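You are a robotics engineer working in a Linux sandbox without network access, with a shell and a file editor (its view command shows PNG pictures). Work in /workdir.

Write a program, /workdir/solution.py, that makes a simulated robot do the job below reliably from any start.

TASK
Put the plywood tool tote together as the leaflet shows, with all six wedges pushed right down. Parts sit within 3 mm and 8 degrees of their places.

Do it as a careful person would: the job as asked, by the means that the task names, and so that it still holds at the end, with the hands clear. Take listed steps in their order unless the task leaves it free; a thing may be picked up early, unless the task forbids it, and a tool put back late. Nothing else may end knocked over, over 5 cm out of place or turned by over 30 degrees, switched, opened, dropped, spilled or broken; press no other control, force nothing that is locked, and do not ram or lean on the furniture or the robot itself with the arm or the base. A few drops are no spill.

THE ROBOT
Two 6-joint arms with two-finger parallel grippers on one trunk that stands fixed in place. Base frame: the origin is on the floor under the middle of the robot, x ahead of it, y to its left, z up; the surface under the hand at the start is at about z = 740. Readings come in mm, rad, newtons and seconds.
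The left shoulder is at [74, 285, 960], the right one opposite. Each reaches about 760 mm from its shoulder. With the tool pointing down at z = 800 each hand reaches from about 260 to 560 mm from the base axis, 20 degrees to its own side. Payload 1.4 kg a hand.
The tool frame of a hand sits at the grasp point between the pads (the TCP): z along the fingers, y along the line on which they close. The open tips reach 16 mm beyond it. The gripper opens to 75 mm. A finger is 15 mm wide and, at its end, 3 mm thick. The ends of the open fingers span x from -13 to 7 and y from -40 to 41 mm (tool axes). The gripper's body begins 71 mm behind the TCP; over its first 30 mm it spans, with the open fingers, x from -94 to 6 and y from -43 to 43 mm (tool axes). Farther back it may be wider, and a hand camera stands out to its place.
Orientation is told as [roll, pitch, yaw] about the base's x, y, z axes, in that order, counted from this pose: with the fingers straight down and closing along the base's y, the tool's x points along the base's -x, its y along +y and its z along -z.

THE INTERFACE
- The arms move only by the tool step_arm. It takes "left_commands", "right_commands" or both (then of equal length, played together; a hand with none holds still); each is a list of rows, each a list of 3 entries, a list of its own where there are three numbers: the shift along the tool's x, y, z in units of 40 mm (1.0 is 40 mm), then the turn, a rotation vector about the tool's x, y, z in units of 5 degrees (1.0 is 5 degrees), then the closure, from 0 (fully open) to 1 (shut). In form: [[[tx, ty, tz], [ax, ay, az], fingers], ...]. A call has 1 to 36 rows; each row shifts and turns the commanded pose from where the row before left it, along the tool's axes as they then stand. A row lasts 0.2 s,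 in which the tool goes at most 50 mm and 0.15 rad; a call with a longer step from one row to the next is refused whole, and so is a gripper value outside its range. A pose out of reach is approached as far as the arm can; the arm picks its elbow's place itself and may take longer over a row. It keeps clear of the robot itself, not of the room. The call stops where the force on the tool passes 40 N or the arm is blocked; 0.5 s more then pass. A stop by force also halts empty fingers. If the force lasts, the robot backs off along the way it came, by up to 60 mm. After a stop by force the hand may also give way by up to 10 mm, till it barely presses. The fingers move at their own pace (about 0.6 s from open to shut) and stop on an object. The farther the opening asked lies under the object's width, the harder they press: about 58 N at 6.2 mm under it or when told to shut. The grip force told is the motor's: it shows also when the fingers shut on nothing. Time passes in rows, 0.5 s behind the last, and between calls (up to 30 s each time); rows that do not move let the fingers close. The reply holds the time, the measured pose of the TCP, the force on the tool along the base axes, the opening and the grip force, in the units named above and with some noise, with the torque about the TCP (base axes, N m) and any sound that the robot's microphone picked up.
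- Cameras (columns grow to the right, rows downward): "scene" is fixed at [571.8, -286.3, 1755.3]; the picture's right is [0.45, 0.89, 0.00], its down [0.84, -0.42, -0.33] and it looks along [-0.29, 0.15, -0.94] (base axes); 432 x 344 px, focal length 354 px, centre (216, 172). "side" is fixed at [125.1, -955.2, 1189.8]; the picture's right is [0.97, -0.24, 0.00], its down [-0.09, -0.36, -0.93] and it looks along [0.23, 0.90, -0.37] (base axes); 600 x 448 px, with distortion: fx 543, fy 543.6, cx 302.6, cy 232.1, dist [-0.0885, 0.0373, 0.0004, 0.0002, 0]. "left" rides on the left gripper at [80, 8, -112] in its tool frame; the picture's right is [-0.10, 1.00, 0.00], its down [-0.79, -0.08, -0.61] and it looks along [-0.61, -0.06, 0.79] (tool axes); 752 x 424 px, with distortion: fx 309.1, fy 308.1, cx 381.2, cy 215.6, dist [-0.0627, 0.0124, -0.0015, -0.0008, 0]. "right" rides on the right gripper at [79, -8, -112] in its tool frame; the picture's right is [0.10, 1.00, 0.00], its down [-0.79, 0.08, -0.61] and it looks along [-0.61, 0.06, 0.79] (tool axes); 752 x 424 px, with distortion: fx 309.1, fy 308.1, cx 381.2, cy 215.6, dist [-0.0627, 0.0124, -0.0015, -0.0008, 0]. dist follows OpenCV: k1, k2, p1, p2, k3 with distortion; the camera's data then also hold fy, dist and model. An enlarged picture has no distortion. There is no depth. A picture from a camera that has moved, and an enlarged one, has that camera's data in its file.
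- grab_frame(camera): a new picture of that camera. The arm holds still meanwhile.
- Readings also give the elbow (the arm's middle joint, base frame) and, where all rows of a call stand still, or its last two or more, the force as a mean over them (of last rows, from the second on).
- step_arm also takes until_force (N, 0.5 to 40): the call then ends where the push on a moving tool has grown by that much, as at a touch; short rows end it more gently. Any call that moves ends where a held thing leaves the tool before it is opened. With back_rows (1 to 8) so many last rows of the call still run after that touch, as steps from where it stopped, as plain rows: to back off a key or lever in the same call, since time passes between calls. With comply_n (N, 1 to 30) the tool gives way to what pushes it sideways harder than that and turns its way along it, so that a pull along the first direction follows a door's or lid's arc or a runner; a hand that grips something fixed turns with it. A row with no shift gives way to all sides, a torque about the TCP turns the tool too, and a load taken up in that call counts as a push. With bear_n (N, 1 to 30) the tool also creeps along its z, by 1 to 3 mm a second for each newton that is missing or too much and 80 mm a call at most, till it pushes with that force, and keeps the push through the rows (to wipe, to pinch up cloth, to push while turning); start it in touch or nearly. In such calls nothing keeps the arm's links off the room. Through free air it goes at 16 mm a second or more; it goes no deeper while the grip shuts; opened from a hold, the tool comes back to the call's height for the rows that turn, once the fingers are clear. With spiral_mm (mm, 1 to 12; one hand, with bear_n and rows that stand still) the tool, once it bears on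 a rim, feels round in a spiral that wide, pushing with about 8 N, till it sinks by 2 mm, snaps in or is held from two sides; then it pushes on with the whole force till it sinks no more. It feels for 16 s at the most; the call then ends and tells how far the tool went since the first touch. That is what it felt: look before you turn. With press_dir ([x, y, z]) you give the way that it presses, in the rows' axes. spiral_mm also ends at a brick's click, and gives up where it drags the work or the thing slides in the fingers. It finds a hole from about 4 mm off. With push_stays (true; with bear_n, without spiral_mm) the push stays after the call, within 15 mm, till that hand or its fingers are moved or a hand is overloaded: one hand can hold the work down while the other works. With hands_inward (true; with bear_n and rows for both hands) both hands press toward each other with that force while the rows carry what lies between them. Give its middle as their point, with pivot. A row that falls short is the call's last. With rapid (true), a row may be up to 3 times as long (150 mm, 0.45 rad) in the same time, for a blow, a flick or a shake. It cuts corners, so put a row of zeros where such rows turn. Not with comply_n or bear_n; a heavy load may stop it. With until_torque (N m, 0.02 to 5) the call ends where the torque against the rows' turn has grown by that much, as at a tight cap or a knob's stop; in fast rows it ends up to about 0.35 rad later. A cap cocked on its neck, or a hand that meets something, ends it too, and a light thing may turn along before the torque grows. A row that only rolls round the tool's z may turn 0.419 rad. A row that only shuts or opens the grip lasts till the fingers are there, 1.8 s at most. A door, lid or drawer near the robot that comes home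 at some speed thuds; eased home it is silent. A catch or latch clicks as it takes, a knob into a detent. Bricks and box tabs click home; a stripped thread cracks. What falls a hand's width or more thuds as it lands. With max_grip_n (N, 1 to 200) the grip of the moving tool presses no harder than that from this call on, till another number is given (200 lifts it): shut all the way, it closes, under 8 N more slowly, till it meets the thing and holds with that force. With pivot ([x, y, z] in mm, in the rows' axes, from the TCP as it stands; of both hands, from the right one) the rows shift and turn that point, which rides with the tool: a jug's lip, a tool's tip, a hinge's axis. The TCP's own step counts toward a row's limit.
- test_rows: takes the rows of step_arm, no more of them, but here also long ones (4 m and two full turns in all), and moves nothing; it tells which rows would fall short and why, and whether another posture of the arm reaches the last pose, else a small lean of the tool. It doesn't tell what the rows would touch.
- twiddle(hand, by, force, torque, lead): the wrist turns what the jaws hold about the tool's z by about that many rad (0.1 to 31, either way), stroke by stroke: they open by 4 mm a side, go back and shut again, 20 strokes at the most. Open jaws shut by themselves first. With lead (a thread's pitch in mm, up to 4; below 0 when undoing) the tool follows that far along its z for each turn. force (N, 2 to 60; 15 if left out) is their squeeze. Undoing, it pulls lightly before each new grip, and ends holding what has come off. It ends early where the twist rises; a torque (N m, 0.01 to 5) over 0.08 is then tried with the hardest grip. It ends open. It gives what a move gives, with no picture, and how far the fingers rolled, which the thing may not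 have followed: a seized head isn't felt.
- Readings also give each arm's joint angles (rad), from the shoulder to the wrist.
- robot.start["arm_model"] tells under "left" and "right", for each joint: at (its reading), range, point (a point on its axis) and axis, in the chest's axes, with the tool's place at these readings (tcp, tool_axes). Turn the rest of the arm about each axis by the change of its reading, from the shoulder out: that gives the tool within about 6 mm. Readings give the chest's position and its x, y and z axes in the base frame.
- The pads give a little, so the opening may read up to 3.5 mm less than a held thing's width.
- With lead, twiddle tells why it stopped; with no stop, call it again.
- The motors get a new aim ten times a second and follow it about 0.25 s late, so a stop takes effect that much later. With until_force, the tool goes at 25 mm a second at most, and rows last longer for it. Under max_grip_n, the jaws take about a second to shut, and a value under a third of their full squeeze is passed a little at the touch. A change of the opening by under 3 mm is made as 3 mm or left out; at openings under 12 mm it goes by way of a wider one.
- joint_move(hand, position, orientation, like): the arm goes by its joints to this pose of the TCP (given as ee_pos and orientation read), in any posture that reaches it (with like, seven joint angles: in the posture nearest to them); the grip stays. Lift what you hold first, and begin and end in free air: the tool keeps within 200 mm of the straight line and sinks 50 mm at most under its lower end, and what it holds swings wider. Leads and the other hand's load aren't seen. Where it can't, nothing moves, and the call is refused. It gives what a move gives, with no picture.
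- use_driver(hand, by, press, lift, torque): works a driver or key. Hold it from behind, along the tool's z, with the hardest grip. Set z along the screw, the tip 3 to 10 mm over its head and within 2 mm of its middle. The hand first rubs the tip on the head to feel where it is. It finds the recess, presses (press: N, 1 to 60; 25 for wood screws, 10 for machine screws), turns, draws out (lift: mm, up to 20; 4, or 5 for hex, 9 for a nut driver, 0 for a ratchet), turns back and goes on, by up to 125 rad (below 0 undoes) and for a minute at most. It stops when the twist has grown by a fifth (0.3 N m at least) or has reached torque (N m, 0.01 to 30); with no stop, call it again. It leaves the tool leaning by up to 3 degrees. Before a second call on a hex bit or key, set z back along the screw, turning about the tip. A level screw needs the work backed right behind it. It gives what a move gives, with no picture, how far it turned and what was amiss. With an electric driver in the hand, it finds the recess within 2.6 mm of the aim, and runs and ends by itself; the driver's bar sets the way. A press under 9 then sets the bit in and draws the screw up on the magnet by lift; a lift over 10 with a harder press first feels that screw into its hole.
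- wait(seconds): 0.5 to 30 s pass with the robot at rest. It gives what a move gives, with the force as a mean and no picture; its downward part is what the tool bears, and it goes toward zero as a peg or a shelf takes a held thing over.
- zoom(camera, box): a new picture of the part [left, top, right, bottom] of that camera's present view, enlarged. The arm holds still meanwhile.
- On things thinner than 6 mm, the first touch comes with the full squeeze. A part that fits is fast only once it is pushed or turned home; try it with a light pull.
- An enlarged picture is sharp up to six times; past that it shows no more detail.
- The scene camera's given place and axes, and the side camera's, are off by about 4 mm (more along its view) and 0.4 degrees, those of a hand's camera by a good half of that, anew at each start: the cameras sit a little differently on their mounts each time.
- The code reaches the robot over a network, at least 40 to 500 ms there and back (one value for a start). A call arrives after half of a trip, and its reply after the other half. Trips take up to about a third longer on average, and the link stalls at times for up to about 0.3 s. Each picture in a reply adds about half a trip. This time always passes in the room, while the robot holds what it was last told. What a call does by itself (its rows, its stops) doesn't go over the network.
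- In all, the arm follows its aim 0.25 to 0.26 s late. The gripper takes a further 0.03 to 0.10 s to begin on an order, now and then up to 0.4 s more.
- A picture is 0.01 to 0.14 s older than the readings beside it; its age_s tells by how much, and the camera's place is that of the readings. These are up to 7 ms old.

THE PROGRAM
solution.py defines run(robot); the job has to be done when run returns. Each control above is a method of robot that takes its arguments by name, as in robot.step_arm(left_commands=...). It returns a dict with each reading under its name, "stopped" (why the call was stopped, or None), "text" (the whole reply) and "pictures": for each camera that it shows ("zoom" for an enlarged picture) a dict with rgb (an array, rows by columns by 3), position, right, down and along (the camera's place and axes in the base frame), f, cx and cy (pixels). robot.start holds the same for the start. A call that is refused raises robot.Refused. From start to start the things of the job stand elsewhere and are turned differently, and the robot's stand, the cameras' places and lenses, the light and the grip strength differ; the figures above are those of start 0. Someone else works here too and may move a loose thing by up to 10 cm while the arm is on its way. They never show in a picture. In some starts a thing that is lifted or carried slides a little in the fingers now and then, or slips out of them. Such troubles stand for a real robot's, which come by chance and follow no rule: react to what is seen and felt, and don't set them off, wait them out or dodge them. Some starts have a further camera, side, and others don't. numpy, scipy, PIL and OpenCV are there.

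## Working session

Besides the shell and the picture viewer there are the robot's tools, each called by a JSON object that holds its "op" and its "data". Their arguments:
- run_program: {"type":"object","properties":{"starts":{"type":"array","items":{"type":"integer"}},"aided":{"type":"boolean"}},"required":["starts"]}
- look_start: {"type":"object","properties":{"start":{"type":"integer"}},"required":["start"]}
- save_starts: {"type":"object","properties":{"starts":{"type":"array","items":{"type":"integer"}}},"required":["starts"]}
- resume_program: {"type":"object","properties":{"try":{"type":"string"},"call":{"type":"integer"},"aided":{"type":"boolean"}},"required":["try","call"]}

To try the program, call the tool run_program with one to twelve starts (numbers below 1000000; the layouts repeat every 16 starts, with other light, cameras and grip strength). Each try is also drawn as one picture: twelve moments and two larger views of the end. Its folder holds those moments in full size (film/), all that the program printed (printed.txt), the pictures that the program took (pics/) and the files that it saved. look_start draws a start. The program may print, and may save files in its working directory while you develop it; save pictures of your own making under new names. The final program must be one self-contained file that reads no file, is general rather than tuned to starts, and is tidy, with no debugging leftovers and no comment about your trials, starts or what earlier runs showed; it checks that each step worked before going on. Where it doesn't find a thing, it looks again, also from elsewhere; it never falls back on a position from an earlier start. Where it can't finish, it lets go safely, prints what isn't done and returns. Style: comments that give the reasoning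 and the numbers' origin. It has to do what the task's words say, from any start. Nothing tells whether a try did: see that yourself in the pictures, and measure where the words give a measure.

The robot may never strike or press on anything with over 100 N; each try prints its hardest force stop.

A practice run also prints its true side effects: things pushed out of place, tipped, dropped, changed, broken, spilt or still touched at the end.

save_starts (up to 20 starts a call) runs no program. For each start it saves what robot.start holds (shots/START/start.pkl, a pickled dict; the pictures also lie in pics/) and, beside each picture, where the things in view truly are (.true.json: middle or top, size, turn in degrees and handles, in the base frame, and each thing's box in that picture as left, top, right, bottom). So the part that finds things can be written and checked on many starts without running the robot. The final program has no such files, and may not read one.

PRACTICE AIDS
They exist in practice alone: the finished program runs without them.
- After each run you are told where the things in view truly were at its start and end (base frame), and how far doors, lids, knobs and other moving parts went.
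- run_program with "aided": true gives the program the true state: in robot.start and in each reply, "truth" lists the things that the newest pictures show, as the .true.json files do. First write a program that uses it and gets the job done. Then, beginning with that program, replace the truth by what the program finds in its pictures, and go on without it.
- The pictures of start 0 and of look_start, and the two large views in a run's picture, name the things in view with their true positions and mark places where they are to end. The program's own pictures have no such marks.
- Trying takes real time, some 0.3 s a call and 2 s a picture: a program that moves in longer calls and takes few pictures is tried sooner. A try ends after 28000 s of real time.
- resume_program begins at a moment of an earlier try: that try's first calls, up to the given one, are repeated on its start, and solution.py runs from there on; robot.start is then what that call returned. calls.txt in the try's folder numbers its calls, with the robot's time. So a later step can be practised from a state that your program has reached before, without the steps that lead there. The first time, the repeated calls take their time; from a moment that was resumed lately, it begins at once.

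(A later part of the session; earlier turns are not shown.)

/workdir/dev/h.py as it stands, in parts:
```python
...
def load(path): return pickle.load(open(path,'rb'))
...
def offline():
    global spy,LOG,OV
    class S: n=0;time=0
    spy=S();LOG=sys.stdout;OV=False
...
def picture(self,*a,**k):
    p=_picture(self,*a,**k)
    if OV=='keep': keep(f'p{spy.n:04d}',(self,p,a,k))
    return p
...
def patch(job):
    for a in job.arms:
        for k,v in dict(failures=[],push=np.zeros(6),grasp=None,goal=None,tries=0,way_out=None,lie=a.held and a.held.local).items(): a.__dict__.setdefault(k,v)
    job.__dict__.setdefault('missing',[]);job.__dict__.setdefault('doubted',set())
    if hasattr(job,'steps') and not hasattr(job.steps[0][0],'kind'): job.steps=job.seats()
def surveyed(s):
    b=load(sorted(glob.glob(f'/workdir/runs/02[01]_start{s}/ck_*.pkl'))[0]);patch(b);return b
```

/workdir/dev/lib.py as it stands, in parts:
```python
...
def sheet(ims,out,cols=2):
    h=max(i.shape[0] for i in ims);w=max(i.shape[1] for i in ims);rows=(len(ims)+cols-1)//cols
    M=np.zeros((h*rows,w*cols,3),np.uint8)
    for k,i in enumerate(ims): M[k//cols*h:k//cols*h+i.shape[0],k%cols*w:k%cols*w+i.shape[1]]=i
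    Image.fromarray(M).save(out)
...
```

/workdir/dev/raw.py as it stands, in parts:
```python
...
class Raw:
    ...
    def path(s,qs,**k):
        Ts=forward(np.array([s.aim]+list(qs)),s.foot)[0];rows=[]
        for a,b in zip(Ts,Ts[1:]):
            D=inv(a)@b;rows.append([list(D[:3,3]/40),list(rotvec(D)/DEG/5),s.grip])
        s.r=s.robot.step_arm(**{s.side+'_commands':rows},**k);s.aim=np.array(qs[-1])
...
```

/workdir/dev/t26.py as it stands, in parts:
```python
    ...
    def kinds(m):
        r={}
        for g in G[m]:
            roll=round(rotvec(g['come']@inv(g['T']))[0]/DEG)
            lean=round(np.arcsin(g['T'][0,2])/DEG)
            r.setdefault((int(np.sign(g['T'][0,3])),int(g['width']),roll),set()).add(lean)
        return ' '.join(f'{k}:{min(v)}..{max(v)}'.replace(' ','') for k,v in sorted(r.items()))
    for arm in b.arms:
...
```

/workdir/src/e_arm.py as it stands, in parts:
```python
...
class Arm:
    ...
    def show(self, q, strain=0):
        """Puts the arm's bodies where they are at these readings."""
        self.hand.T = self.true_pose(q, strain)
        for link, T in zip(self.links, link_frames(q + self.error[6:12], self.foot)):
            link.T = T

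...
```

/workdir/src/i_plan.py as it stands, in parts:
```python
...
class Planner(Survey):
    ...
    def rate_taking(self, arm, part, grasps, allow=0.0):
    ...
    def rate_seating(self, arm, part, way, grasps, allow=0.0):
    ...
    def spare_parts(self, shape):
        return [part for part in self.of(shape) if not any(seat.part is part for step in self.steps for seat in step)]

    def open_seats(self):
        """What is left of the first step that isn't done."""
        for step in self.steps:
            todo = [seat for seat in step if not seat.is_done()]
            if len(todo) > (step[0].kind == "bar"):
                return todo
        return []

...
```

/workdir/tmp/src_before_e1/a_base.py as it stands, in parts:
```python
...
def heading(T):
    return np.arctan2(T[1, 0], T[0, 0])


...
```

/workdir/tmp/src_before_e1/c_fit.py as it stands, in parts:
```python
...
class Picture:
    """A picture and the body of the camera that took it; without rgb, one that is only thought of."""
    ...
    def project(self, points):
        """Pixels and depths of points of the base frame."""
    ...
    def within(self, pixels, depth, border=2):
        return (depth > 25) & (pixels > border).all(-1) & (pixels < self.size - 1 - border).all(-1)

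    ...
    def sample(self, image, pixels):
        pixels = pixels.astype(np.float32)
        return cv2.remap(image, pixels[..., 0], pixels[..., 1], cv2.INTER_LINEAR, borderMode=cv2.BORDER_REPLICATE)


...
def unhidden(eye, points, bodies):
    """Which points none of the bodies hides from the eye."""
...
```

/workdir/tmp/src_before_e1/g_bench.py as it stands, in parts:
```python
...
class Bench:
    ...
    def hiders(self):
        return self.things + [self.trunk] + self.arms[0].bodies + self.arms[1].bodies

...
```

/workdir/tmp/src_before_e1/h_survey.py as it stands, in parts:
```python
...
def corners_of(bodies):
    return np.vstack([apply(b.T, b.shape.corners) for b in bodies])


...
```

{"op": "run_program", "data": {"starts": [7,2,0,4]}}

```text
start 7: the program ran to its end; ended at 903 s after 589 calls; force stops 0; side effects: none; picture: runs/030_start7/film.png
truly, at the start (base frame, mm): tote floor middle [515.0, 58.0, 758.0], turned 93.0 degrees; handle bar middle [665.0, 26.0, 767.0], turned -86.0 degrees; tote end middle [492.0, 438.0, 824.0], turned 13.0 degrees; tote side middle [504.0, 384.0, 776.0], turned 13.0 degrees; tote divider middle [516.0, 330.0, 776.0], turned 13.0 degrees; tote end middle [528.0, -356.0, 824.0], turned 21.0 degrees; tote side middle [508.0, -305.0, 776.0], turned 21.0 degrees; tote divider middle [488.0, -253.0, 776.0], turned 21.0 degrees; wedge middle [371.0, 150.0, 770.0], turned -83.0 degrees; wedge middle [377.0, 105.0, 770.0], turned -83.0 degrees; wedge middle [382.0, 59.0, 770.0], turned -83.0 degrees; wedge middle [388.0, 13.0, 770.0], turned -83.0 degrees; wedge middle [393.0, -32.0, 770.0], turned -83.0 degrees; wedge middle [399.0, -78.0, 770.0], turned -83.0 degrees; wedge block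 middle [385.0, 36.0, 754.0], turned -83.0 degrees; left panel holder middle [504.0, 384.0, 752.0], turned -77.0 degrees
truly, at the end (base frame, mm): tote floor middle [509.0, 59.0, 758.0], turned 93.0 degrees; handle bar middle [508.0, 61.0, 866.0], turned -86.0 degrees; tote end middle [502.0, 164.0, 815.0], turned 4.0 degrees; tote side middle [564.0, 63.0, 803.0], turned -86.0 degrees; tote divider middle [507.0, 94.0, 803.0], turned 3.0 degrees; tote end middle [515.0, -45.0, 815.0], turned 4.0 degrees; tote side middle [454.0, 56.0, 803.0], turned 94.0 degrees; tote divider middle [511.0, 26.0, 803.0], turned 4.0 degrees; wedge middle [532.0, 177.0, 778.0], turned -86.0 degrees; wedge middle [472.0, 174.0, 778.0], turned -86.0 degrees; wedge middle [500.0, 177.0, 876.0], turned -86.0 degrees; wedge middle [515.0, -55.0, 876.0], turned -86.0 degrees; wedge middle [546.0, -55.0, 778.0], turned -86.0 degrees; wedge middle [487.0, -59.0, 778.0], turned -86.0 degrees
TROUBLE 436 the fingers have missed the bar
open: []

start 2: the program ran to its end; ended at 521 s after 288 calls; force stops 0; side effects: none; picture: runs/030_start2/film.png
truly, at the start (base frame, mm): tote floor middle [516.0, 42.0, 758.0], turned -99.0 degrees; handle bar middle [644.0, 66.0, 767.0], turned -91.0 degrees; tote end middle [517.0, 422.0, 824.0], turned 1.0 degrees; tote side middle [518.0, 367.0, 776.0], turned 1.0 degrees; tote divider middle [520.0, 312.0, 776.0], turned 1.0 degrees; tote end middle [514.0, -370.0, 824.0], turned -1.0 degrees; tote side middle [515.0, -315.0, 776.0], turned -1.0 degrees; tote divider middle [515.0, -260.0, 776.0], turned -1.0 degrees; wedge middle [370.0, 145.0, 770.0], turned -90.0 degrees; wedge middle [336.0, 127.0, 763.0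], turned 123.0 degrees; wedge middle [370.0, 53.0, 770.0], turned -90.0 degrees; wedge middle [370.0, 7.0, 770.0], turned -90.0 degrees; wedge middle [404.0, -19.0, 763.0], turned -177.0 degrees; wedge middle [403.0, -108.0, 763.0], turned -58.0 degrees; wedge block middle [370.0, 30.0, 754.0], turned -90.0 degrees; left panel holder middle [518.0, 367.0, 752.0], turned -89.0 degrees
truly, at the end (base frame, mm): tote floor middle [540.0, 91.0, 758.0], turned -98.0 degrees; handle bar middle [644.0, 38.0, 767.0], turned -89.0 degrees; tote end middle [556.0, 194.0, 815.0], turned -8.0 degrees; tote side middle [518.0, 367.0, 776.0], turned 1.0 degrees; tote divider middle [520.0, 312.0, 776.0], turned 1.0 degrees; tote end middle [525.0, -13.0, 815.0], turned -8.0 degrees; tote side middle [515.0, -315.0, 776.0], turned -1.0 degrees; tote divider middle [515.0, -260.0, 776.0], turned -1.0 degrees; wedge middle [367.0, 145.0, 770.0], turned -90.0 degrees; wedge middle [587.0, 201.0, 778.0], turned -99.0 degrees; wedge middle [368.0, 53.0, 770.0], turned -90.0 degrees; wedge middle [367.0, 7.0, 770.0], turned -90.0 degrees; wedge middle [367.0, -84.0, 770.0], turned -90.0 degrees; wedge middle [366.0, -38.0, 770.0], turned -90.0 degrees; left panel holder middle [518.0, 367.0, 752.0], turned -89.0 degrees; wedge block middle [367.0, 30.0, 754.0], turned -90.0 degrees
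TROUBLE 124 the fingers have missed the bar
TROUBLE 142 the fingers have missed the bar
TROUBLE 158 the fingers have missed the bar
TROUBLE 288 no hand can press on the wedge
open: ['wedge', 'wedge', 'wedge', 'wedge']

start 0: the program ran to its end; ended at 536 s after 310 calls; force stops 0; side effects: none; picture: runs/030_start0/film.png
truly, at the start (base frame, mm): tote floor middle [372.0, -170.0, 758.0], turned -85.0 degrees; handle bar middle [495.0, -148.0, 767.0], turned -97.0 degrees; tote end middle [362.0, 258.0, 824.0], turned -12.0 degrees; tote side middle [350.0, 205.0, 776.0], turned -12.0 degrees; tote divider middle [338.0, 151.0, 776.0], turned -12.0 degrees; tote end middle [379.0, -508.0, 824.0], turned -9.0 degrees; tote side middle [387.0, -454.0, 776.0], turned -9.0 degrees; tote divider middle [396.0, -399.0, 776.0], turned -9.0 degrees; wedge middle [187.0, 28.0, 763.0], turned -118.0 degrees; wedge middle [252.0, -7.0, 763.0], turned -114.0 degrees; wedge middle [188.0, -106.0, 763.0], turned 28.0 degrees; wedge middle [220.0, -143.0, 770.0], turned -90.0 degrees; wedge middle [276.0, -216.0, 746.0], turned -10.0 degrees; wedge middle [220.0, -235.0, 770.0], turned -90.0 degrees; right panel holder middle [387.0, -454.0, 752.0], turned -99.0 degrees; wedge block middle [220.0, -120.0, 754.0], turned -90.0 degrees
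truly, at the end (base frame, mm): tote floor middle [389.0, -75.0, 758.0], turned -86.0 degrees; handle bar middle [503.0, -148.0, 767.0], turned -92.0 degrees; tote end middle [382.0, 30.0, 815.0], turned 4.0 degrees; tote side middle [350.0, 205.0, 776.0], turned -12.0 degrees; tote divider middle [338.0, 151.0, 776.0], turned -12.0 degrees; tote end middle [395.0, -179.0, 815.0], turned 4.0 degrees; tote side middle [387.0, -454.0, 776.0], turned -9.0 degrees; tote divider middle [396.0, -399.0, 776.0], turned -9.0 degrees; wedge middle [210.0, -36.0, 770.0], turned -89.0 degrees; wedge middle [213.0, -174.0, 770.0], turned -89.0 degrees; wedge middle [208.0, 12.0, 770.0], turned 91.0 degrees; wedge middle [212.0, -127.0, 770.0], turned -89.0 degrees; wedge middle [210.0, -80.0, 770.0], turned 92.0 degrees; wedge middle [214.0, -219.0, 770.0], turned -89.0 degrees
TROUBLE 105 the left hand has fallen short of its aim
TROUBLE 296 no hand can bring a wedge to its place
TROUBLE 304 no hand can bring a wedge to its place
TROUBLE 310 no hand can bring a wedge to its place
open: ['wedge', 'wedge', 'wedge', 'wedge']

start 4: the program ran to its end; ended at 421 s after 222 calls; force stops 0; side effects: tote handle on the floor; picture: runs/030_start4/film.png
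truly, at the start (base frame, mm): tote floor middle [551.0, 43.0, 758.0], turned -85.0 degrees; handle bar middle [688.0, -6.0, 767.0], turned -88.0 degrees; tote end middle [537.0, 384.0, 824.0], turned 0.0 degrees; tote side middle [537.0, 329.0, 776.0], turned 0.0 degrees; tote divider middle [537.0, 274.0, 776.0], turned 0.0 degrees; tote end middle [571.0, -401.0, 824.0], turned 12.0 degrees; tote side middle [560.0, -348.0, 776.0], turned 12.0 degrees; tote divider middle [549.0, -294.0, 776.0], turned 12.0 degrees; wedge middle [451.0, 124.0, 763.0], turned 41.0 degrees; wedge middle [448.0, 28.0, 763.0], turned 16.0 degrees; wedge middle [450.0, -19.0, 763.0], turned -17.0 degrees; wedge middle [418.0, -16.0, 770.0], turned -89.0 degrees; wedge middle [454.0, -90.0, 763.0], turned -28.0 degrees; wedge middle [419.0, -108.0, 770.0], turned -89.0 degrees; wedge block middle [418.0, 7.0, 754.0], turned -89.0 degrees; left panel holder middle [537.0, 329.0, 752.0], turned -90.0 degrees
truly, at the end (base frame, mm): tote floor middle [551.0, 43.0, 758.0], turned -85.0 degrees; handle bar middle [285.0, 246.0, 10.0], turned -92.0 degrees; tote end middle [537.0, 384.0, 824.0], turned 0.0 degrees; tote side middle [537.0, 329.0, 776.0], turned 0.0 degrees; tote divider middle [537.0, 274.0, 776.0], turned 0.0 degrees; tote end middle [571.0, -401.0, 824.0], turned 12.0 degrees; tote side middle [560.0, -348.0, 776.0], turned 12.0 degrees; tote divider middle [549.0, -294.0, 776.0], turned 12.0 degrees; wedge middle [407.0, 121.0, 770.0], turned 89.0 degrees; wedge middle [409.0, 76.0, 770.0], turned 90.0 degrees; wedge middle [407.0, 30.0, 770.0], turned -90.0 degrees; wedge middle [409.0, -17.0, 770.0], turned -89.0 degrees; wedge middle [409.0, -62.0, 770.0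], turned -88.0 degrees; wedge middle [410.0, -109.0, 770.0], turned -89.0 degrees; left panel holder middle [537.0, 329.0, 752.0], turned -90.0 degrees; wedge block middle [408.0, 6.0, 754.0], turned -90.0 degrees
TROUBLE 158 the fingers have missed the bar
TROUBLE 177 the fingers have missed the bar
TROUBLE 195 the fingers have missed the bar
TROUBLE 222 the bar hasn't stayed where it was put
open: ['end', 'end']
```

```bash
cd /workdir; python - <<'E'
from PIL import Image
ims=[Image.open(f'shots/{s}/pics/'+sorted(f for f in __import__('os').listdir(f'shots/{s}/pics') if f.endswith('scene.png'))[0]).convert('RGB') for s in (0,2,4,8,10,13)]
w,h=ims[0].size
M=Image.new('RGB',(3*w,2*h))
for k,i in enumerate(ims): M.paste(i,(k%3*w,k//3*h))
M.save('tmp/m.png')
E
./sl 030_start4; ./sl 030_start2; grep -n "gap" runs/030_start[247]/log.txt | awk '$NF>17' | head -20
```

```text
[ 20 30.4] ===== block [115. 0. 28.] part [449. 124. 761.] left 1.0 left 0.0 ask 0.0 lean 20 w 12.0 [41.8][27.5][13.8][0.5] left[0.6] (41, 1.0)
[ 47 80.0] ===== block [69. -0. 28.] part [444. 24. 761.] left 1.1 left 0.0 ask 0.0 lean 25 w 12.0 [43.1][27.3][15.2][-0.4] left[-0.3] (42, 1.0)
[ 73 123.9] ===== block [-69. 0. 28.] part [449. -93. 761.] right 1.1 left 0.0 ask 0.0 lean 15 w 12.0 [43.2][26.1][27.6][26.6][21.1]
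[ 106 190.9] stirred 2.5 [-3.1 0.1 0. ] [16.3][0.4] left[0.4] (41, 1.0)
[ 113 199.5] ===== block [23. 0. 28.] part [447. -21. 761.] left 1.0 left 0.0 ask 0.0 lean 25 w 16.0 [41.6][25.4][16.4][-0.1] left[-0.2] (40, 0.97)
[ 144 252.6] ===== rest [0. 0. 0.] part [684. -9. 767.] left 3.6 left 4 ask 0.5 lean 10 w 20.0 
[ 158 285.7] TROUBLE the fingers have missed the bar 
[ 167 298.2] ===== rest [0. 0. 0.] part [685. -10. 767.] left 4.0 left 4 ask 0.5 lean 20 w 20.0 
[ 177 327.9] TROUBLE the fingers have missed the bar 
[ 185 337.7] ===== rest [0. 0. 0.] part [685. -10. 767.] left 5.4 left 4 ask 0.5 lean 0 w 20.0 
[ 195 366.1] TROUBLE the fingers have missed the bar 
[ 203 375.1] ===== rest [0. 0. 0.] part [687. -10. 767.] left 6.7 left 4 ask 0.5 lean 20 w 20.0 [16.6 17.3][3.1 2.3]
[ 220 418.6] !! heard: thud  left[0.3 2.7] (120, 0.15)
[ 222 420.6] TROUBLE the bar hasn't stayed where it was put 


[ 19 28.3] ===== block [69. 0. 28.] part [337. 128. 761.] left 0.9 left 0.0 ask 0.0 lean 15 w 12.0 [42.4][25.5][26.3][14.9][-0.3] left[-0.1] (41, 1.0)
[ 50 79.8] ===== block [-115. 0. 28.] part [405. -18. 761.] right 0.9 left 0.0 ask 0.0 lean 20 w 16.0 [43.3][25.7][26.1][14.9][0.] left[-0.4] (44, 0.93)
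[ 81 133.0] ===== block [-69. 0. 28.] part [ 404. -105. 761.] left 1.2 left 0.0 ask 0.0 lean 35 w 16.0 [44.][29.7][26.6][26.7][13.4][0.4] left[0.3] (34, 1.0)
[ 115 190.7] ===== rest [0. 0. 0.] part [642. 68. 767.] left 2.6 left 4 ask 0.5 lean 0 w 20.0 
[ 124 216.8] TROUBLE the fingers have missed the bar 
[ 134 229.3] ===== rest [0. 0. 0.] part [645. 67. 767.] right 3.5 left 4 ask 0.5 lean 0 w 20.0 
[ 142 253.5] TROUBLE the fingers have missed the bar 
[ 150 262.4] ===== rest [0. 0. 0.] part [645. 67. 767.] right 3.4 left 4 ask 0.5 lean 20 w 20.0 
[ 158 285.3] TROUBLE the fingers have missed the bar 
[ 166 295.0] ===== end [-104. 0. 0.] part [ 515. -369. 749.] right 1.9 left 0 ask 0.0 lean 40 w 9.0  d0.22 [52.1 52. ][43.8 43.8][4.7 6.4][0.1 0.1] left[-0.1 0.3] (247, 0.89)
[ 203 364.0] ===== end [104. 0. 0.] part [518. 423. 749.] left 1.7 left 0 ask 0.0 lean 40 w 9.0  d0.23 [52.2 52.9][45.6 45.8][9.8 8.2][-0.1 0.2] left[0.3 0.4] (257, 0.83)
[ 240 424.7] ===== wedge [116. -30. 36.] part [369. 101. 768.] left 7.5 left 9.0 ask 2.3 lean 10 w 16.0  d0.51 [45.][24.][21.6][22.6][13.3][6.3] left[-0.4] (61, 0.96)
[ 288 519.0] TROUBLE no hand can press on the wedge 

runs/030_start2/log.txt:108:[ 123  215.6] gap 23.9
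runs/030_start2/log.txt:123:[ 141  252.2] gap 23.9
runs/030_start2/log.txt:137:[ 157  284.0] gap 23.9
runs/030_start4/log.txt:137:[ 157  284.4] gap 23.8
runs/030_start4/log.txt:151:[ 176  326.2] gap 23.8
runs/030_start4/log.txt:165:[ 194  364.8] gap 23.8
runs/030_start4/log.txt:179:[ 212  402.2] gap 19.3
runs/030_start7/log.txt:365:[ 435  662.9] gap 23.8
runs/030_start7/log.txt:379:[ 452  694.2] gap 19.4
```

View /workdir/tmp/m.png

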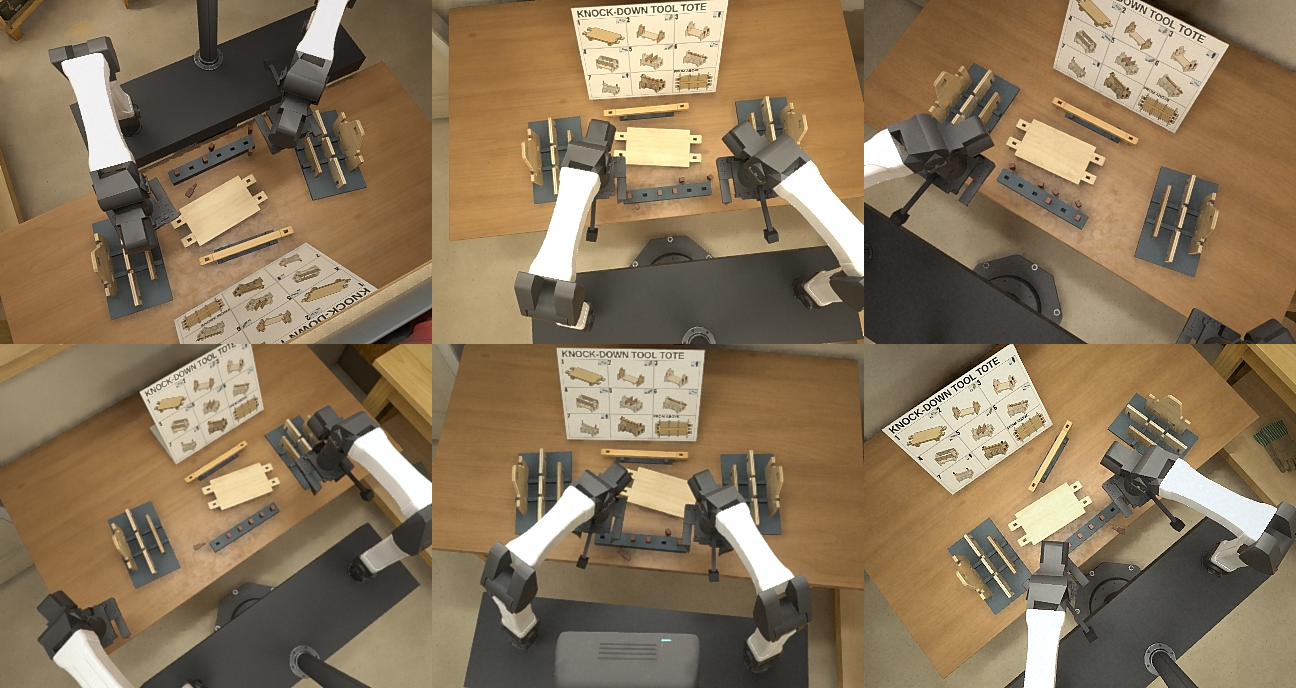

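```bash
cd /workdir; ./sl 030_start0;  grep -n "floor:" runs/030_start[02]/log.txt | cut -c1-170 | sed 's/runs.030_//;s/log.txt//'
```

```text
[ 19 25.1] ===== block [-69. 0. 28.] part [251. -10. 761.] right 0.9 left 0.0 ask 0.0 lean 5 w 12.0 [39.9][26.5][26.2][13.5][-0.2] left[-0.1] (42, 0.97)
[ 49 70.3] ===== block [69. -0. 28.] part [187. 27. 761.] right 1.8 left 0.0 ask 0.0 lean 20 w 12.0 [40.][25.9][13.4][0.1] left[0.1] (40, 1.0)
[ 75 104.5] ===== block [115. 0. 28.] part [ 187. -108. 761.] left 2.9 left 0.0 ask 0.0 lean 45 w 16.0 [40.8][25.2][26.5][22.4]
[ 102 152.2] stirred 2.5 [-2.3 5.9 0. ] [13.]
[ 105 154.8] TROUBLE the left hand has fallen short of its aim [41.9][26.9][27.4][26.1][12.9][9.1] left[0.3] (53, 0.92)
[ 136 203.3] ===== table [394. 473. 746.] part [ 275. -215. 746.] left 3.6 left 0 ask 0.0 lean 20 w 16.0 [20.6][-1.9] left[-2.9] (71, 0.95)
[ 158 237.0] DOUBTED [('floor', array([ 373., -174., 740.]))] 
[ 166 242.9] ===== block [23. 0. 28.] part [391. 472. 743.] left 5.3 left 13.4 ask 3.1 lean 65 w 16.0 [40.7][27.1][25.4][25.1][20.9]
[ 194 293.6] stirred 2.5 [-3.2 3. 0.2] [20.9]
[ 197 300.7] stirred 3.5 [-2.3 0.7 0.1] [20.7]
[ 200 307.9] stirred 5 [-0.2 2.1 0. ] [20.9][26.3][20.8]
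[ 209 325.7] stirred 2.5 [-2.1 3.5 0.1] [20.9]
[ 212 332.9] stirred 3.5 [-1.4 0.9 0.1] [20.9]
[ 215 339.8] stirred 5 [ 0.4 -0.1 -0. ] [16.5][12.7] left[0.2] (29, 1.0)
[ 222 346.5] ===== end [104. 0. 0.] part [364. 256. 749.] left 1.8 left 0 ask 0.0 lean 20 w 9.0  d0.19 [51.4 51.4][43.3 43.3][5.7 5.1][0.2 0.1] left[0.1 0. ] (288, 0.84)
[ 258 403.2] ===== end [-104. 0. 0.] part [ 373. -511. 749.] right 1.8 left 0 ask 0.0 lean 20 w 9.0  d0.26 [50.5 50.6][45.8 45.4][7.7 8. ][ 0.1 -0. ] left[ 0.2 -0.1] (252, 0.82)
[ 296 460.6] TROUBLE no hand can bring a wedge to its place 
[ 304 501.6] TROUBLE no hand can bring a wedge to its place 
[ 310 501.6] TROUBLE no hand can bring a wedge to its place 

start0/:2:[   5    8.6]   fit 0005_2 s 0.0s floor:[0.3,-1.6,0.0][0.0,0.0,0.1] | flo118/81 blo180/82
start0/:3:[   6    8.6]   fit 0006_3 s 0.1s floor:[-1.3,1.2,0.0][0.0,0.0,0.3] | flo168/79 res92/89
start0/:5:[   8    8.6]   fit 0008_5 s 0.1s floor:[0.3,1.2,0.0][0.0,0.0,0.3] | flo138/83 hol223/89
start0/:34:[  45   66.2]   fit 0045_8 r 0.1s floor:[1.1,-0.1,0.0][0.0,0.0,-0.3] | wed33/97
start0/:49:[  62   89.0]   fit 0062_4 rr 0.4s floor:[-1.2,-1.3,0.0][0.0,0.0,0.4] holde:[0.5,1.7,0.0][0.0,0.0,-0.4] | flo228/85 wed65/98
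start0/:68:[  79  114.8]   fit 0079_0 ll 0.1s floor:[-1.1,-0.1,0.0][0.0,0.0,-0.1] left:[1.2,2.4,-1.5][0.9,-0.6,-0.4] | flo23/100
start0/:76:[  89  128.1]   fit 0089_4 ll 0.4s floor:[1.2,-0.0,0.0][0.0,0.0,-0.1] block:[-0.6,-1.8,0.0][0.0,0.0,-0.0] rest:[-1.2,1.7,0.0][0.0,0.0,-0.2] hol
start0/:97:[ 111  169.1]   fit 0111_0 s 0.3s floor:[-0.6,2.0,0.0][0.0,0.0,0.3] block:[-3.1,13.0,0.0][0.0,0.0,0.5] rest:[3.7,-6.6,0.0][0.0,0.0,-0.1] holde:
start0/:100:[ 114  169.1]   fit 0114_3 s 0.1s floor:[1.0,-0.1,0.0][0.0,0.0,-0.1] holde:[1.9,-0.2,0.0][0.0,0.0,-0.1] | flo78/83 hol225/93
start0/:101:[ 115  169.1]   fit 0115_4 s 0.1s floor:[-1.0,0.1,0.0][0.0,0.0,-0.0] | flo144/90 hol223/91
start0/:125:[ 136  203.3]   fit 0136_3 l 0.2s floor:[1.3,1.1,0.0][0.0,0.0,0.2] holde:[1.3,0.5,0.0][0.0,0.0,0.0] wedge:[1.1,-0.3,0.0][-0.0,0.0,0.1] wedge:[
start0/:151:[ 161  242.9]   fit 0161_3 s 0.2s floor:[3.3,0.2,0.0][0.0,0.0,-1.5] rest:[2.1,0.1,0.0][0.0,0.0,-0.6] holde:[0.2,2.3,0.0][0.0,0.0,-0.1] | flo30
start0/:167:[ 180  269.1]   fit 0180_3 ll 0.2s floor:[-0.4,-1.6,0.0][0.0,0.0,-0.0] block:[1.1,-0.2,0.0][0.0,0.0,-0.5] | flo10/100 hol286/50 wed70/100
start0/:170:[ 183  272.0]   fit 0183_4 ll 0.3s floor:[0.4,-1.1,0.0][0.0,0.0,-0.1] block:[-0.7,-1.9,0.0][0.0,0.0,0.4] rest:[-0.7,0.9,0.0][0.0,0.0,-0.4] | f
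start0/:186:[ 195  293.6]   fit 0195_9 l 0.2s floor:[-1.0,-0.9,0.0][0.0,0.0,-0.2] block:[-1.7,-0.3,0.0][0.0,0.0,-0.5] holde:[-1.5,-0.7,0.0][0.0,0.0,-0.1] 
start0/:225:[ 224  353.5]   fit 0224_2 l 0.2s floor:[-1.3,6.0,0.0][0.0,0.0,-0.2] left:[0.7,-1.7,-0.8][0.2,-0.1,-0.0] | flo315/84 end94/82
start0/:236:[ 236  376.0]   fit 0236_7 r 0.1s floor:[-1.8,0.0,0.0][0.0,0.0,-0.0] rest:[-1.5,-0.3,0.0][0.0,0.0,0.1] right:[0.5,-0.8,-1.3][0.2,0.0,-0.2] | f
start0/:264:[ 271  423.3]   fit 0271_8 r 0.2s floor:[-0.4,1.0,0.0][0.0,0.0,0.4] end:[-1.5,0.5,0.5][0.1,-0.1,0.5] | flo109/93 end65/75
start2/:12:[  24   39.3]   fit 0024_0 l 0.1s floor:[0.3,1.3,0.0][0.0,0.0,-0.1] | flo30/93
start2/:55:[  71  118.4]   fit 0071_6 r 0.1s floor:[-0.6,0.8,0.0][0.0,0.0,0.1] | flo189/85 wed42/100 wed10/50
start2/:61:[  75  125.1]   fit 0075_8 r 0.1s floor:[0.7,-0.8,0.0][0.0,0.0,-0.2] | flo158/87 wed35/97
start2/:71:[  85  142.7]   fit 0085_1 ll 0.4s floor:[-0.3,-1.0,0.0][0.0,0.0,-0.1] block:[-1.0,-2.6,0.0][0.0,0.0,0.5] rest:[-0.1,2.8,0.0][0.0,0.0,0.4] wedg
start2/:111:[ 129  229.3]   fit 0129_6 s 0.2s floor:[2.5,1.6,0.0][0.0,0.0,-0.1] block:[0.8,1.2,0.0][0.0,0.0,-0.0] | flo313/8
start2/:147:[ 168  303.6]   fit 0168_8 r 0.1s floor:[1.7,0.1,0.0][0.0,0.0,-0.6] right:[-0.8,0.5,0.6][-0.0,-0.3,0.1] | flo72/82 end101/96
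start2/:158:[ 181  331.4]   fit 0181_3 l 0.2s floor:[-1.3,0.3,0.0][0.0,0.0,0.1] | flo274/89
start2/:190:[ 222  396.2]   fit 0222_6 lr 0.3s floor:[0.1,1.2,0.0][0.0,0.0,0.0] left:[-0.8,0.6,0.7][0.2,0.0,-0.0] right:[1.4,-1.2,0.4][-0.0,-0.1,-0.1] end
start2/:216:[ 257  473.7]   fit 0257_6 ll 0.2s floor:[1.0,0.2,0.0][0.0,0.0,0.0] rest:[1.2,-4.1,0.0][0.0,0.0,0.3] left:[-0.7,1.1,-0.4][-0.0,-0.0,-0.0] end:
start2/:224:[ 268  492.8]   fit 0268_9 lr 0.2s floor:[-0.1,1.1,0.0][0.0,0.0,-0.0] | flo138/86
```

```bash
cd /workdir; awk -F'[][ ]+' '$2+0>=240' runs/030_start2/log.txt | cut -c1-220; echo; awk -F'[][ ]+' '$2+0>=290' runs/030_start0/log.txt | cut -c1-220
```

```text
[ 240  424.7] CHECKPOINT 240 cpu 49
[ 240  424.7] ===== wedge [116. -30.  36.] part [369. 101. 768.] left 7.5 left 9.0 ask 2.3 lean 10 w 16.0
[ 244  448.8]   fit 0244_1 ll 0.2s block:[-1.0,1.2,0.0][0.0,0.0,0.2] rest:[2.1,-0.2,0.0][0.0,0.0,0.3] holde:[-1.7,0.0,0.0][0.0,0.0,0.5] wedge:[-1.3,1.1,0.0][0.1,-0.2,0.6] | flo104/88 res13/15 wed78/100
[ 246  452.3]   fit 0246_2 l 0.0s end:[1.1,-0.7,0.0][0.0,-0.0,0.4] | flo15/53 wed40/100
[ 248  455.6]   fit 0248_3 l 0.1s  | flo23/61 wed40/100
[ 248  455.6] take miss 1.29 [ 1.38 -1.91  0.25  0.08 -0.25  0.3 ]
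[ 251  461.1]   fit 0251_4 l 0.1s end:[-1.1,-0.0,0.0][0.0,-0.0,-0.1] | flo24/67 wed40/100
[ 251  461.1] take miss 0.25 [0.34 0.39 0.29 0.06 0.13 0.08]
[ 252  462.9] gap 14.9
[ 254  465.2]   fit 0254_5 l 0.0s  | flo44/86 wed52/100
[ 254  465.2]      in hand [ 0.4  0.1  0.3  0.5  0.  -0. ] (52, 1.0)
[ 254  465.2] CHECKPOINT 254 cpu 65
[ 257  473.7]   fit 0257_6 ll 0.2s floor:[1.0,0.2,0.0][0.0,0.0,0.0] rest:[1.2,-4.1,0.0][0.0,0.0,0.3] left:[-0.7,1.1,-0.4][-0.0,-0.0,-0.0] end:[0.6,0.2,1.0][-0.4,-0.1,-0.1] wedge:[-0.6,1.3,-0.7][0.3,0.1,0.1] | flo26/100 w
[ 257  473.7]      in hand [0.5 0.1 0.  0.2 0.4 0.1] (104, 1.0)
[ 258  477.1]   way wedge left 9.0 ask 2.3
[ 260  482.1]   fit 0260_7 r 0.3s rest:[-3.8,-0.3,0.0][0.0,0.0,-0.2] holde:[1.7,-0.1,0.0][0.0,0.0,-0.3] right:[0.3,0.6,1.0][0.2,0.2,0.0] | flo174/80
[ 260  482.1] doubt with other 0.5112483032038535
[ 263  482.1]   fit 0263_8 llr 0.3s rest:[1.9,-0.1,0.0][0.0,0.0,-0.5] left:[-0.9,-0.2,-0.7][0.1,0.0,-0.1] wedge:[-0.9,-0.5,0.2][0.7,-0.3,0.3] | flo169/85 wed66/82
[ 263  482.1]      in hand [-0.4  0.   1.1 -0.3  0.8  0.2] (66, 0.8181818181818182)
[ 263  482.1]    at [45.] [[-10.4, 1.3, -0.2]] [-1.3 -1.   0.3] bias [-0.   0.  -0.1  0.   0.  -0. ]
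[ 268  492.8]   fit 0268_9 lr 0.2s floor:[-0.1,1.1,0.0][0.0,0.0,-0.0] | flo138/86
[ 268  492.8]      in hand [-0.8  0.   1.1 -0.   0.7  0. ] (4, 1.0)
[ 268  492.8]    at [24.] [[0.9, -1.6, 0.3]] [ 0.3 -0.2 -0.4] bias [-0.3  0.2 -0.3 -0.1  0.1 -0.3]
[ 271  496.7]   fit 0271_0 lr 0.2s  | flo140/86
[ 271  496.7]      in hand [-0.8  0.   1.1  0.   0.7  0. ] (4, 1.0)
[ 271  496.7]    at [21.6] [[0.7, -1.4, 0.2]] [ 0.2 -0.3 -0.2] bias [-0.3  0.2 -0.3 -0.1  0.1 -0.3]
[ 274  500.6]   fit 0274_1 lr 0.2s  | flo140/86
[ 274  500.6]      in hand [-0.9  0.   1.1  0.   0.7  0. ] (4, 1.0)
[ 274  500.6]    at [22.6] [[0.2, -1.1, 0.2]] [ 0.1 -0.1 -0.2] bias [-0.3  0.2 -0.3 -0.1  0.1 -0.3]
[ 277  504.1]   fit 0277_2 lr 0.2s  | flo133/86
[ 277  504.1]      in hand [-0.7 -0.   1.1  0.   0.8 -0. ] (2, 1.0)
[ 277  504.1]    at [13.3] [[0.3, 1.1, -0.2]] [-0.2 -0.2 -0.5] bias [-0.3  0.2 -0.3 -0.1  0.1 -0.3]
[ 280  507.5]   fit 0280_3 lr 0.2s  | flo135/84
[ 280  507.5]      in hand [-0.7 -0.   1.1 -0.   0.8  0. ] (0, 0.0)
[ 280  507.5]    at [6.3] [[-0.5, 0.2, -0.0]] [-0.2 -0.2 -0.1] bias [-0.3  0.2 -0.3 -0.1  0.1 -0.3]
[ 286  519.0]   fit 0286_4 l 0.1s  | flo77/84 res12/25
[ 288  519.0]   fit 0288_5 lr 0.2s holde:[-1.5,-0.6,0.0][0.0,0.0,0.2] end:[-1.0,0.4,0.0][0.1,-0.0,-0.0] wedge:[0.4,0.5,-3.8][2.4,-1.0,1.8] | flo190/86 wed51/67
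[ 288  519.0]   fit 0288_6 lr 0.1s  | flo192/87 wed61/97
[ 288  519.0]    left at [-0.4] [[-0.2, 0.1, 0.0]] [ 0.  -0.3 -0.4] (61, 0.9672131147540983)
[ 288  519.0] CHECKPOINT 288 cpu 69
[ 288  519.0] TROUBLE no hand can press on the wedge
[ 288  519.0] CHECKPOINT 288 cpu 70

[ 294  456.7]   fit 0294_4 rl 0.4s holde:[-0.5,0.9,0.0][0.0,0.0,0.1] | flo297/82 end252/82
[ 294  456.7]    left at [ 0.2 -0.1] [[-0.0, 0.0, 1.0], [0.0, 0.0, 0.7]] [ 0.3  0.  -0.3] (252, 0.8214285714285714)
[ 296  460.6] CHECKPOINT 296 cpu 53
[ 296  460.6] TROUBLE no hand can bring a wedge to its place
[ 296  460.6] CHECKPOINT 296 cpu 84
[ 300  501.6]   fit 0300_5 s 0.1s rest:[1.3,0.7,0.0][0.0,0.0,0.0] end:[0.5,0.3,0.8][0.0,-0.3,0.3] | flo209/93
[ 301  501.6]   fit 0301_6 s 0.1s  | flo33/100 blo151/100
[ 302  501.6]   fit 0302_7 s 0.1s  | flo157/90 res92/100
[ 303  501.6]   fit 0303_8 s 0.1s  | flo64/100 hol275/96
[ 304  501.6]   fit 0304_9 s 0.1s  | flo77/83 hol262/93
[ 304  501.6] CHECKPOINT 304 cpu 85
[ 304  501.6] TROUBLE no hand can bring a wedge to its place
[ 304  501.6] CHECKPOINT 304 cpu 116
[ 306  501.6]   fit 0306_0 s 0.2s  | flo206/92
[ 307  501.6]   fit 0307_1 s 0.1s  | flo33/100 blo151/100
[ 308  501.6]   fit 0308_2 s 0.1s  | flo157/90 res92/100
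[ 309  501.6]   fit 0309_3 s 0.1s  | flo64/100 hol275/96
[ 310  501.6]   fit 0310_4 s 0.1s  | flo77/82 hol262/93
[ 310  501.6] CHECKPOINT 310 cpu 117
[ 310  501.6] TROUBLE no hand can bring a wedge to its place
[ 310  501.6] CHECKPOINT 310 cpu 149
```

```bash
cd /workdir/dev; cat > t27.py <<'E'
from h import *
offline()
for r in sys.argv[1:]:
    print(r,end=' ');last=None
    for f in sorted(glob.glob(f'/workdir/runs/{r}/ck_*.pkl'),key=lambda f:int(f.split('_')[-1][:-4])):
        b=load(f);p=b.floor.T[:2,3]
        if last is None or norm(p-last)>2: print(f.split('_')[-1][:-4],p.round(),end=' ')
        last=p
    print()
E
python t27.py 030_start0 030_start2 030_start7; cd ..; awk -F'[][ ]+' '$2+0>=230 && $2+0<=258' runs/030_start0/log.txt | cut -c1-200
```

```text
030_start0 19 [ 371. -173.] 105 [ 372. -175.] 115 [ 371. -173.] 166 [389. -76.] 222 [391. -82.] 231 [390. -76.] 
030_start2 19 [518.  44.] 134 [543.  92.] 176 [545.  92.] 203 [542.  93.] 
030_start7 19 [508.  53.] 126 [508.  51.] 169 [509.  52.] 197 [507.  49.] 207 [506.  51.] 296 [504.  55.] 337 [504.  54.] 
[ 231  363.8]   fit 0231_5 l 0.1s holde:[-1.7,0.1,0.0][0.0,0.0,0.1] end:[-1.2,0.2,-0.0][0.1,0.6,0.1] | flo234/81 end72/85
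[ 231  363.8]      in hand [ 0.  -0.2 -0.1 -0.1 -0.7  0.1] (72, 0.8472222222222222)
[ 231  363.8] CHECKPOINT 231 cpu 41
[ 233  366.6]   fit 0233_6 l 0.1s  | flo142/91 end70/84
[ 233  366.6]      in hand [ 0.  -0.1  0.2 -0.2 -0.2  0. ] (70, 0.8428571428571429)
[ 234  368.9]   way end left 0 ask 0.0
[ 236  376.0]   fit 0236_7 r 0.1s floor:[-1.8,0.0,0.0][0.0,0.0,-0.0] rest:[-1.5,-0.3,0.0][0.0,0.0,0.1] right:[0.5,-0.8,-1.3][0.2,0.0,-0.2] | flo201/97
[ 236  376.0] doubt with other 0.19885771638159777
[ 240  379.6]   fit 0240_8 lr 0.3s right:[0.1,-1.0,0.3][-0.2,-0.0,-0.0] | flo367/94 end221/91
[ 240  379.6]      in hand [ 0.8 -0.2 -0.5  0.1 -0.4  0. ] (221, 0.9140271493212669)
[ 240  379.6]    at [51.4 51.4] [[0.0, 2.9, -12.0], [0.0, 2.9, -12.2]] [-0.2  0.4  0. ] bias [ 0.  -0.1 -0.   0.   0.   0. ]
[ 243  383.1]   fit 0243_9 lr 0.2s  | flo354/95 end203/87
[ 243  383.1]      in hand [ 0.9 -0.1 -1.   0.1 -0.4 -0. ] (203, 0.8669950738916257)
[ 243  383.1]    at [43.3 43.3] [[0.0, 0.1, -3.2], [0.0, 0.1, -3.1]] [0.1 0.3 0. ] bias [ 0.  -0.1 -0.   0.   0.   0. ]
[ 248  390.1]   fit 0248_0 lr 0.3s end:[-0.5,1.0,-0.6][0.4,0.4,-0.1] | flo320/93 end182/79
[ 248  390.1]      in hand [ 0.9  0.  -1.5  0.4 -0.8 -0.1] (182, 0.7857142857142857)
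[ 248  390.1]    at [5.7 5.1] [[0.0, 0.3, 0.8], [0.0, 0.3, 1.3]] [ 0.5  3.4 -0.5] bias [ 0.  -0.1 -0.   0.   0.   0. ]
[ 251  393.6]   fit 0251_1 lr 0.2s left:[-0.7,-0.8,-0.1][-0.2,0.0,-0.1] | flo335/89 end190/81
[ 251  393.6]      in hand [ 0.9  0.1 -1.   0.8 -0.4 -0.2] (190, 0.8105263157894737)
[ 251  393.6]    at [0.2 0.1] [[0.0, -0.4, 0.5], [0.0, -0.4, 0.3]] [-0.2  0.2 -0.1] bias [ 0.  -0.1 -0.   0.   0.   0. ]
[ 256  399.5]   fit 0256_2 lr 0.3s end:[-0.2,1.1,0.0][0.4,0.3,0.2] | flo390/89 end288/84
[ 256  399.5]    left at [0.1 0. ] [[-0.0, -0.5, 0.4], [0.0, -0.5, 0.5]] [ 0.1 -0.1 -0. ] (288, 0.8402777777777778)
[ 258  403.2] CHECKPOINT 258 cpu 46
[ 258  403.2] ===== end [-104.    0.    0.] part [ 373. -511.  749.] right 1.8 left 0 ask 0.0 lean 20 w 9.0
```

```bash
cd /workdir/dev; cat > t28.py <<'E'
from h import *
offline()
b=load(sys.argv[1]);patch(b);G=GRASPS[WEDGE]
def kinds(m):
    r={}
    for g in G[m]:
        z=g['T'][:3,2];w=int(g['width']);lean=round(np.arctan2(z[0] if w==16 else z[1],-z[2])/DEG)
        xs=int(np.sign(g['T'][1 if w==16 else 0,1]))
        r.setdefault((w,xs),set()).add(lean)
    return ' '.join(f'{k}:{min(v)}..{max(v)}'.replace(' ','') for k,v in sorted(r.items()))
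for w in b.spare_parts(WEDGE):
    print('wedge',w.T[:3,3].round(),round(heading(w.T)/DEG),[a.side[0]+kinds(np.isfinite(b.rate_taking(a,w,G,0.6))) for a in b.arms])
for seat in b.open_seats():
    for a in b.arms:
        for ways in (seat.ways()[:2],[x for x in seat.ways() if np.trace(x.local[:3,:3])>1][1:]):
            ways=[x for x in ways if np.trace(x.local[:3,:3])>1]
            m=np.any([np.isfinite(b.rate_seating(a,w,x,G,0.6)) for x in ways],0)
            if m.any(): print('seat',seat.at()[:3,3].round(),a.side,len(ways),kinds(m))
E
python t28.py ../runs/030_start0/ck_310.pkl
```

```text
wedge [210. -82. 768.] -88 ['l(12,-1):-15..20 (12,1):-25..-15 (16,1):0..20', 'r(12,-1):-35..20 (16,-1):-25..-10']
wedge [ 212. -175.  768.] 91 ['l(12,1):-20..0 (16,-1):-20..-5', 'r(12,1):-20..5 (16,1):5..25']
wedge [209. -37. 768.] 91 ['l(12,-1):15..15 (12,1):-20..10 (16,-1):-25..0', 'r(12,1):-20..10 (16,1):10..25']
wedge [ 211. -128.  768.] 91 ['l(12,-1):20..25 (12,1):-20..15 (16,-1):-25..0', 'r(12,1):-20..20 (16,1):5..25']
wedge [ 213. -220.  768.] 91 ['l(16,-1):-25..-15', 'r(16,-1):-5..0 (16,1):5..25']
wedge [208.   8. 768.] 90 ['l(12,1):-20..5 (16,-1):-20..0', 'r(12,1):-20..5 (16,1):10..25']
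seat [352.  37. 776.] left 29 (16,-1):-45..-45 (16,1):-30..-30
seat [352.  37. 776.] right 1 (16,1):-5..-5
seat [352.  37. 776.] right 29 (16,1):-20..-5
seat [412.  41. 776.] left 29 (16,-1):-45..-45 (16,1):-35..-10
seat [412.  41. 776.] right 29 (16,1):-10..-5
seat [ 365. -194.  776.] right 1 (16,-1):5..45
seat [ 365. -194.  776.] right 29 (16,-1):5..55 (16,1):45..50
seat [ 425. -191.  776.] right 1 (16,-1):5..45 (16,1):50..55
seat [ 425. -191.  776.] right 29 (16,-1):5..55 (16,1):45..60
```

```bash
cd /workdir/dev; ls ../runs/020_start0 ../runs/020_start0/pics | head -60 | tr '\n' ' '; cat > t29.py <<'E'
from h import *
import json
offline()
ims=[]
for s in range(16):
    b=surveyed(s);d=glob.glob(f'/workdir/runs/02[01]_start{s}')[0]
    f=sorted(glob.glob(d+'/pics/*scene.png'))
    f=[x for x in f if not os.path.basename(x).startswith('000')][0]
    rgb=np.array(Image.open(f).convert('RGB'))
    p=Picture({**b.lenses['scene'],'rgb':rgb},b.scene)
    for a in b.arms: a.show(np.array([a.sign*105,-20,105,85,0,0])*DEG)
    xs,ys=np.arange(100,800,5.),np.arange(-800,800,5.)
    P=np.stack(list(np.meshgrid(xs,ys,indexing='ij'))+[np.full((len(xs),len(ys)),TABLE)],-1)
    px,dep=p.project(P)
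    seen=p.within(px,dep)&unhidden(b.scene.T[:3,3],P.reshape(-1,3),b.hiders()).reshape(P.shape[:2])
    lg=np.log(p.sample(cv2.GaussianBlur(rgb.astype(np.float32),(0,0),1),px)+6)
    ch=lg[...,:2]-lg[...,1:]
    hull=ConvexHull(corners_of([t for t in b.things if t.shape in(BLOCK,HOLDER,REST)])[:,:2])
    inside=(P[...,:2]@hull.equations[:,:2].T+hull.equations[:,2]).max(-1)<0
    ref=np.median(ch[inside&seen],0)
    ok=(np.abs(ch-ref)<(0.11,0.16)).all(-1)
    im=p.sample(rgb,px).copy();im[seen&ok]=im[seen&ok]*(.5,1,.5)+(0,40,0);im[~seen]//=3
    ims.append(im[::-1,::-1]);print(s,ref.round(2),end=';')
sheet(ims,'/workdir/tmp/m.png',4)
E
python t29.py
```

```text
../runs/020_start0: calls.pkl calls.txt ck_20.pkl film film.png log.txt pics printed.txt solution.py  ../runs/020_start0/pics: 000_left.json 000_left.png 000_right.json 000_right.png 000_scene.json 000_scene.png 000_side.json 000_side.png 004_scene.json 004_scene.png 005_zoom.json 005_zoom.png 006_zoom.json 006_zoom.png 007_zoom.json 007_zoom.png 008_zoom.json 008_zoom.png 009_zoom.json 009_zoom.png 010_zoom.json 010_zoom.png 011_zoom.json 011_zoom.png 012_zoom.json 012_zoom.png 013_zoom.json 013_zoom.png 015_zoom.json 015_zoom.png 016_zoom.json 016_zoom.png 017_zoom.json 017_zoom.png 020_left.json 020_left.png 021_zoom.json 021_zoom.png 023_right.json 023_right.png 0 [0.23 0.32];1 [0.22 0.35];2 [0.24 0.38];3 [0.26 0.39];4 [0.24 0.32];5 [0.25 0.35];6 [0.19 0.25];7 [0.18 0.29];8 [0.23 0.34];9 [0.15 0.3 ];10 [0.22 0.35];11 [0.23 0.39];12 [0.23 0.38];13 [0.2  0.32];14 [0.17 0.32];15 [0.25 0.38];
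```

View /workdir/tmp/m.png

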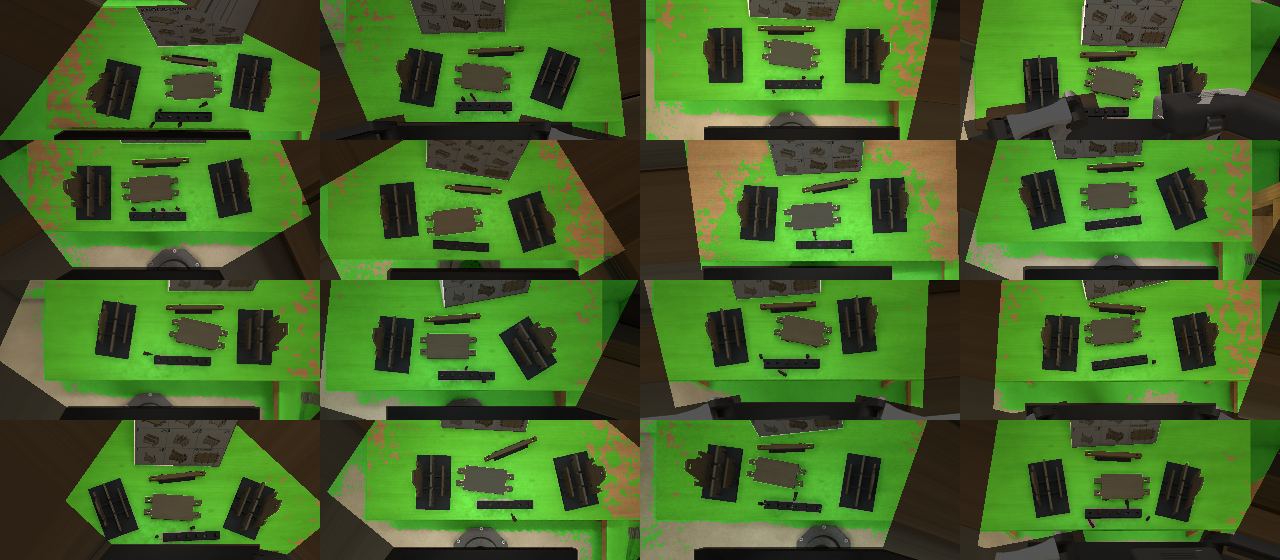

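```bash
cd /workdir/dev; cat >> ../src/f_find.py <<'E'
def table_side(picture, near, start, hiders):
    """How far the table is seen to go on beyond y = start, away from the robot's middle: up to the
    first line along x at which the tone changes, or at which the picture shows no more of it."""
    ys = start + np.sign(start) * np.arange(0, 400, 8.0)
    points = np.array([[(x, y, TABLE) for x in near + np.arange(20, 400, 10)] for y in ys])
    pixels, depth = picture.project(points)
    seen = picture.within(pixels, depth) & unhidden(picture.camera.T[:3, 3], points.reshape(-1, 3), hiders).reshape(depth.shape)
    tones = picture.sample(picture.tones, pixels)
    for k in range(2, len(ys)):
        both = seen[k] & seen[k - 2]
        if both.sum() < 6 or np.median(norm(tones[k, both] - tones[k - 2, both], axis=1)) > 0.08:
            break
    return ys[k - 2]


E
cat > t29.py <<'E'
from h import *
offline()
ims=[]
for s in range(16):
    b=surveyed(s);d=glob.glob(f'/workdir/runs/02[01]_start{s}')[0]
    f=sorted(glob.glob(d+'/pics/*scene.png'))
    f=[x for x in f if not os.path.basename(x).startswith('000')][0]
    rgb=np.array(Image.open(f).convert('RGB'))
    p=Picture({**b.lenses['scene'],'rgb':rgb},b.scene)
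    for a in b.arms: a.show(np.array([a.sign*105,-20,105,85,0,0])*DEG)
    c=corners_of([t for t in b.things if t.shape in(BLOCK,HOLDER,REST)])
    near=c[:,0].min();lo,hi=c[:,1].min(),c[:,1].max()
    print(s,round(near),[(round(y),round(abs(table_side(p,near,y,b.hiders())-y))) for y in (hi,lo)],end=';  ')
E
python t29.py
```

```text
0 198 [(316, 232), (-563, 240)];  1 243 [(398, 248), (-504, 192)];  2 352 [(457, 248), (-400, 240)];  3 190 [(483, 0), (-390, 248)];  4 393 [(411, 240), (-463, 240)];  5 235 [(498, 240), (-381, 224)];  6 250 [(295, 240), (-537, 248)];  7 343 [(493, 208), (-438, 208)];  8 368 [(324, 232), (-563, 232)];  9 295 [(523, 224), (-385, 216)];  10 354 [(461, 248), (-386, 240)];  11 339 [(386, 216), (-480, 216)];  12 189 [(356, 80), (-573, 224)];  13 340 [(316, 232), (-593, 208)];  14 334 [(485, 216), (-409, 176)];  15 286 [(457, 208), (-402, 240)];  
```

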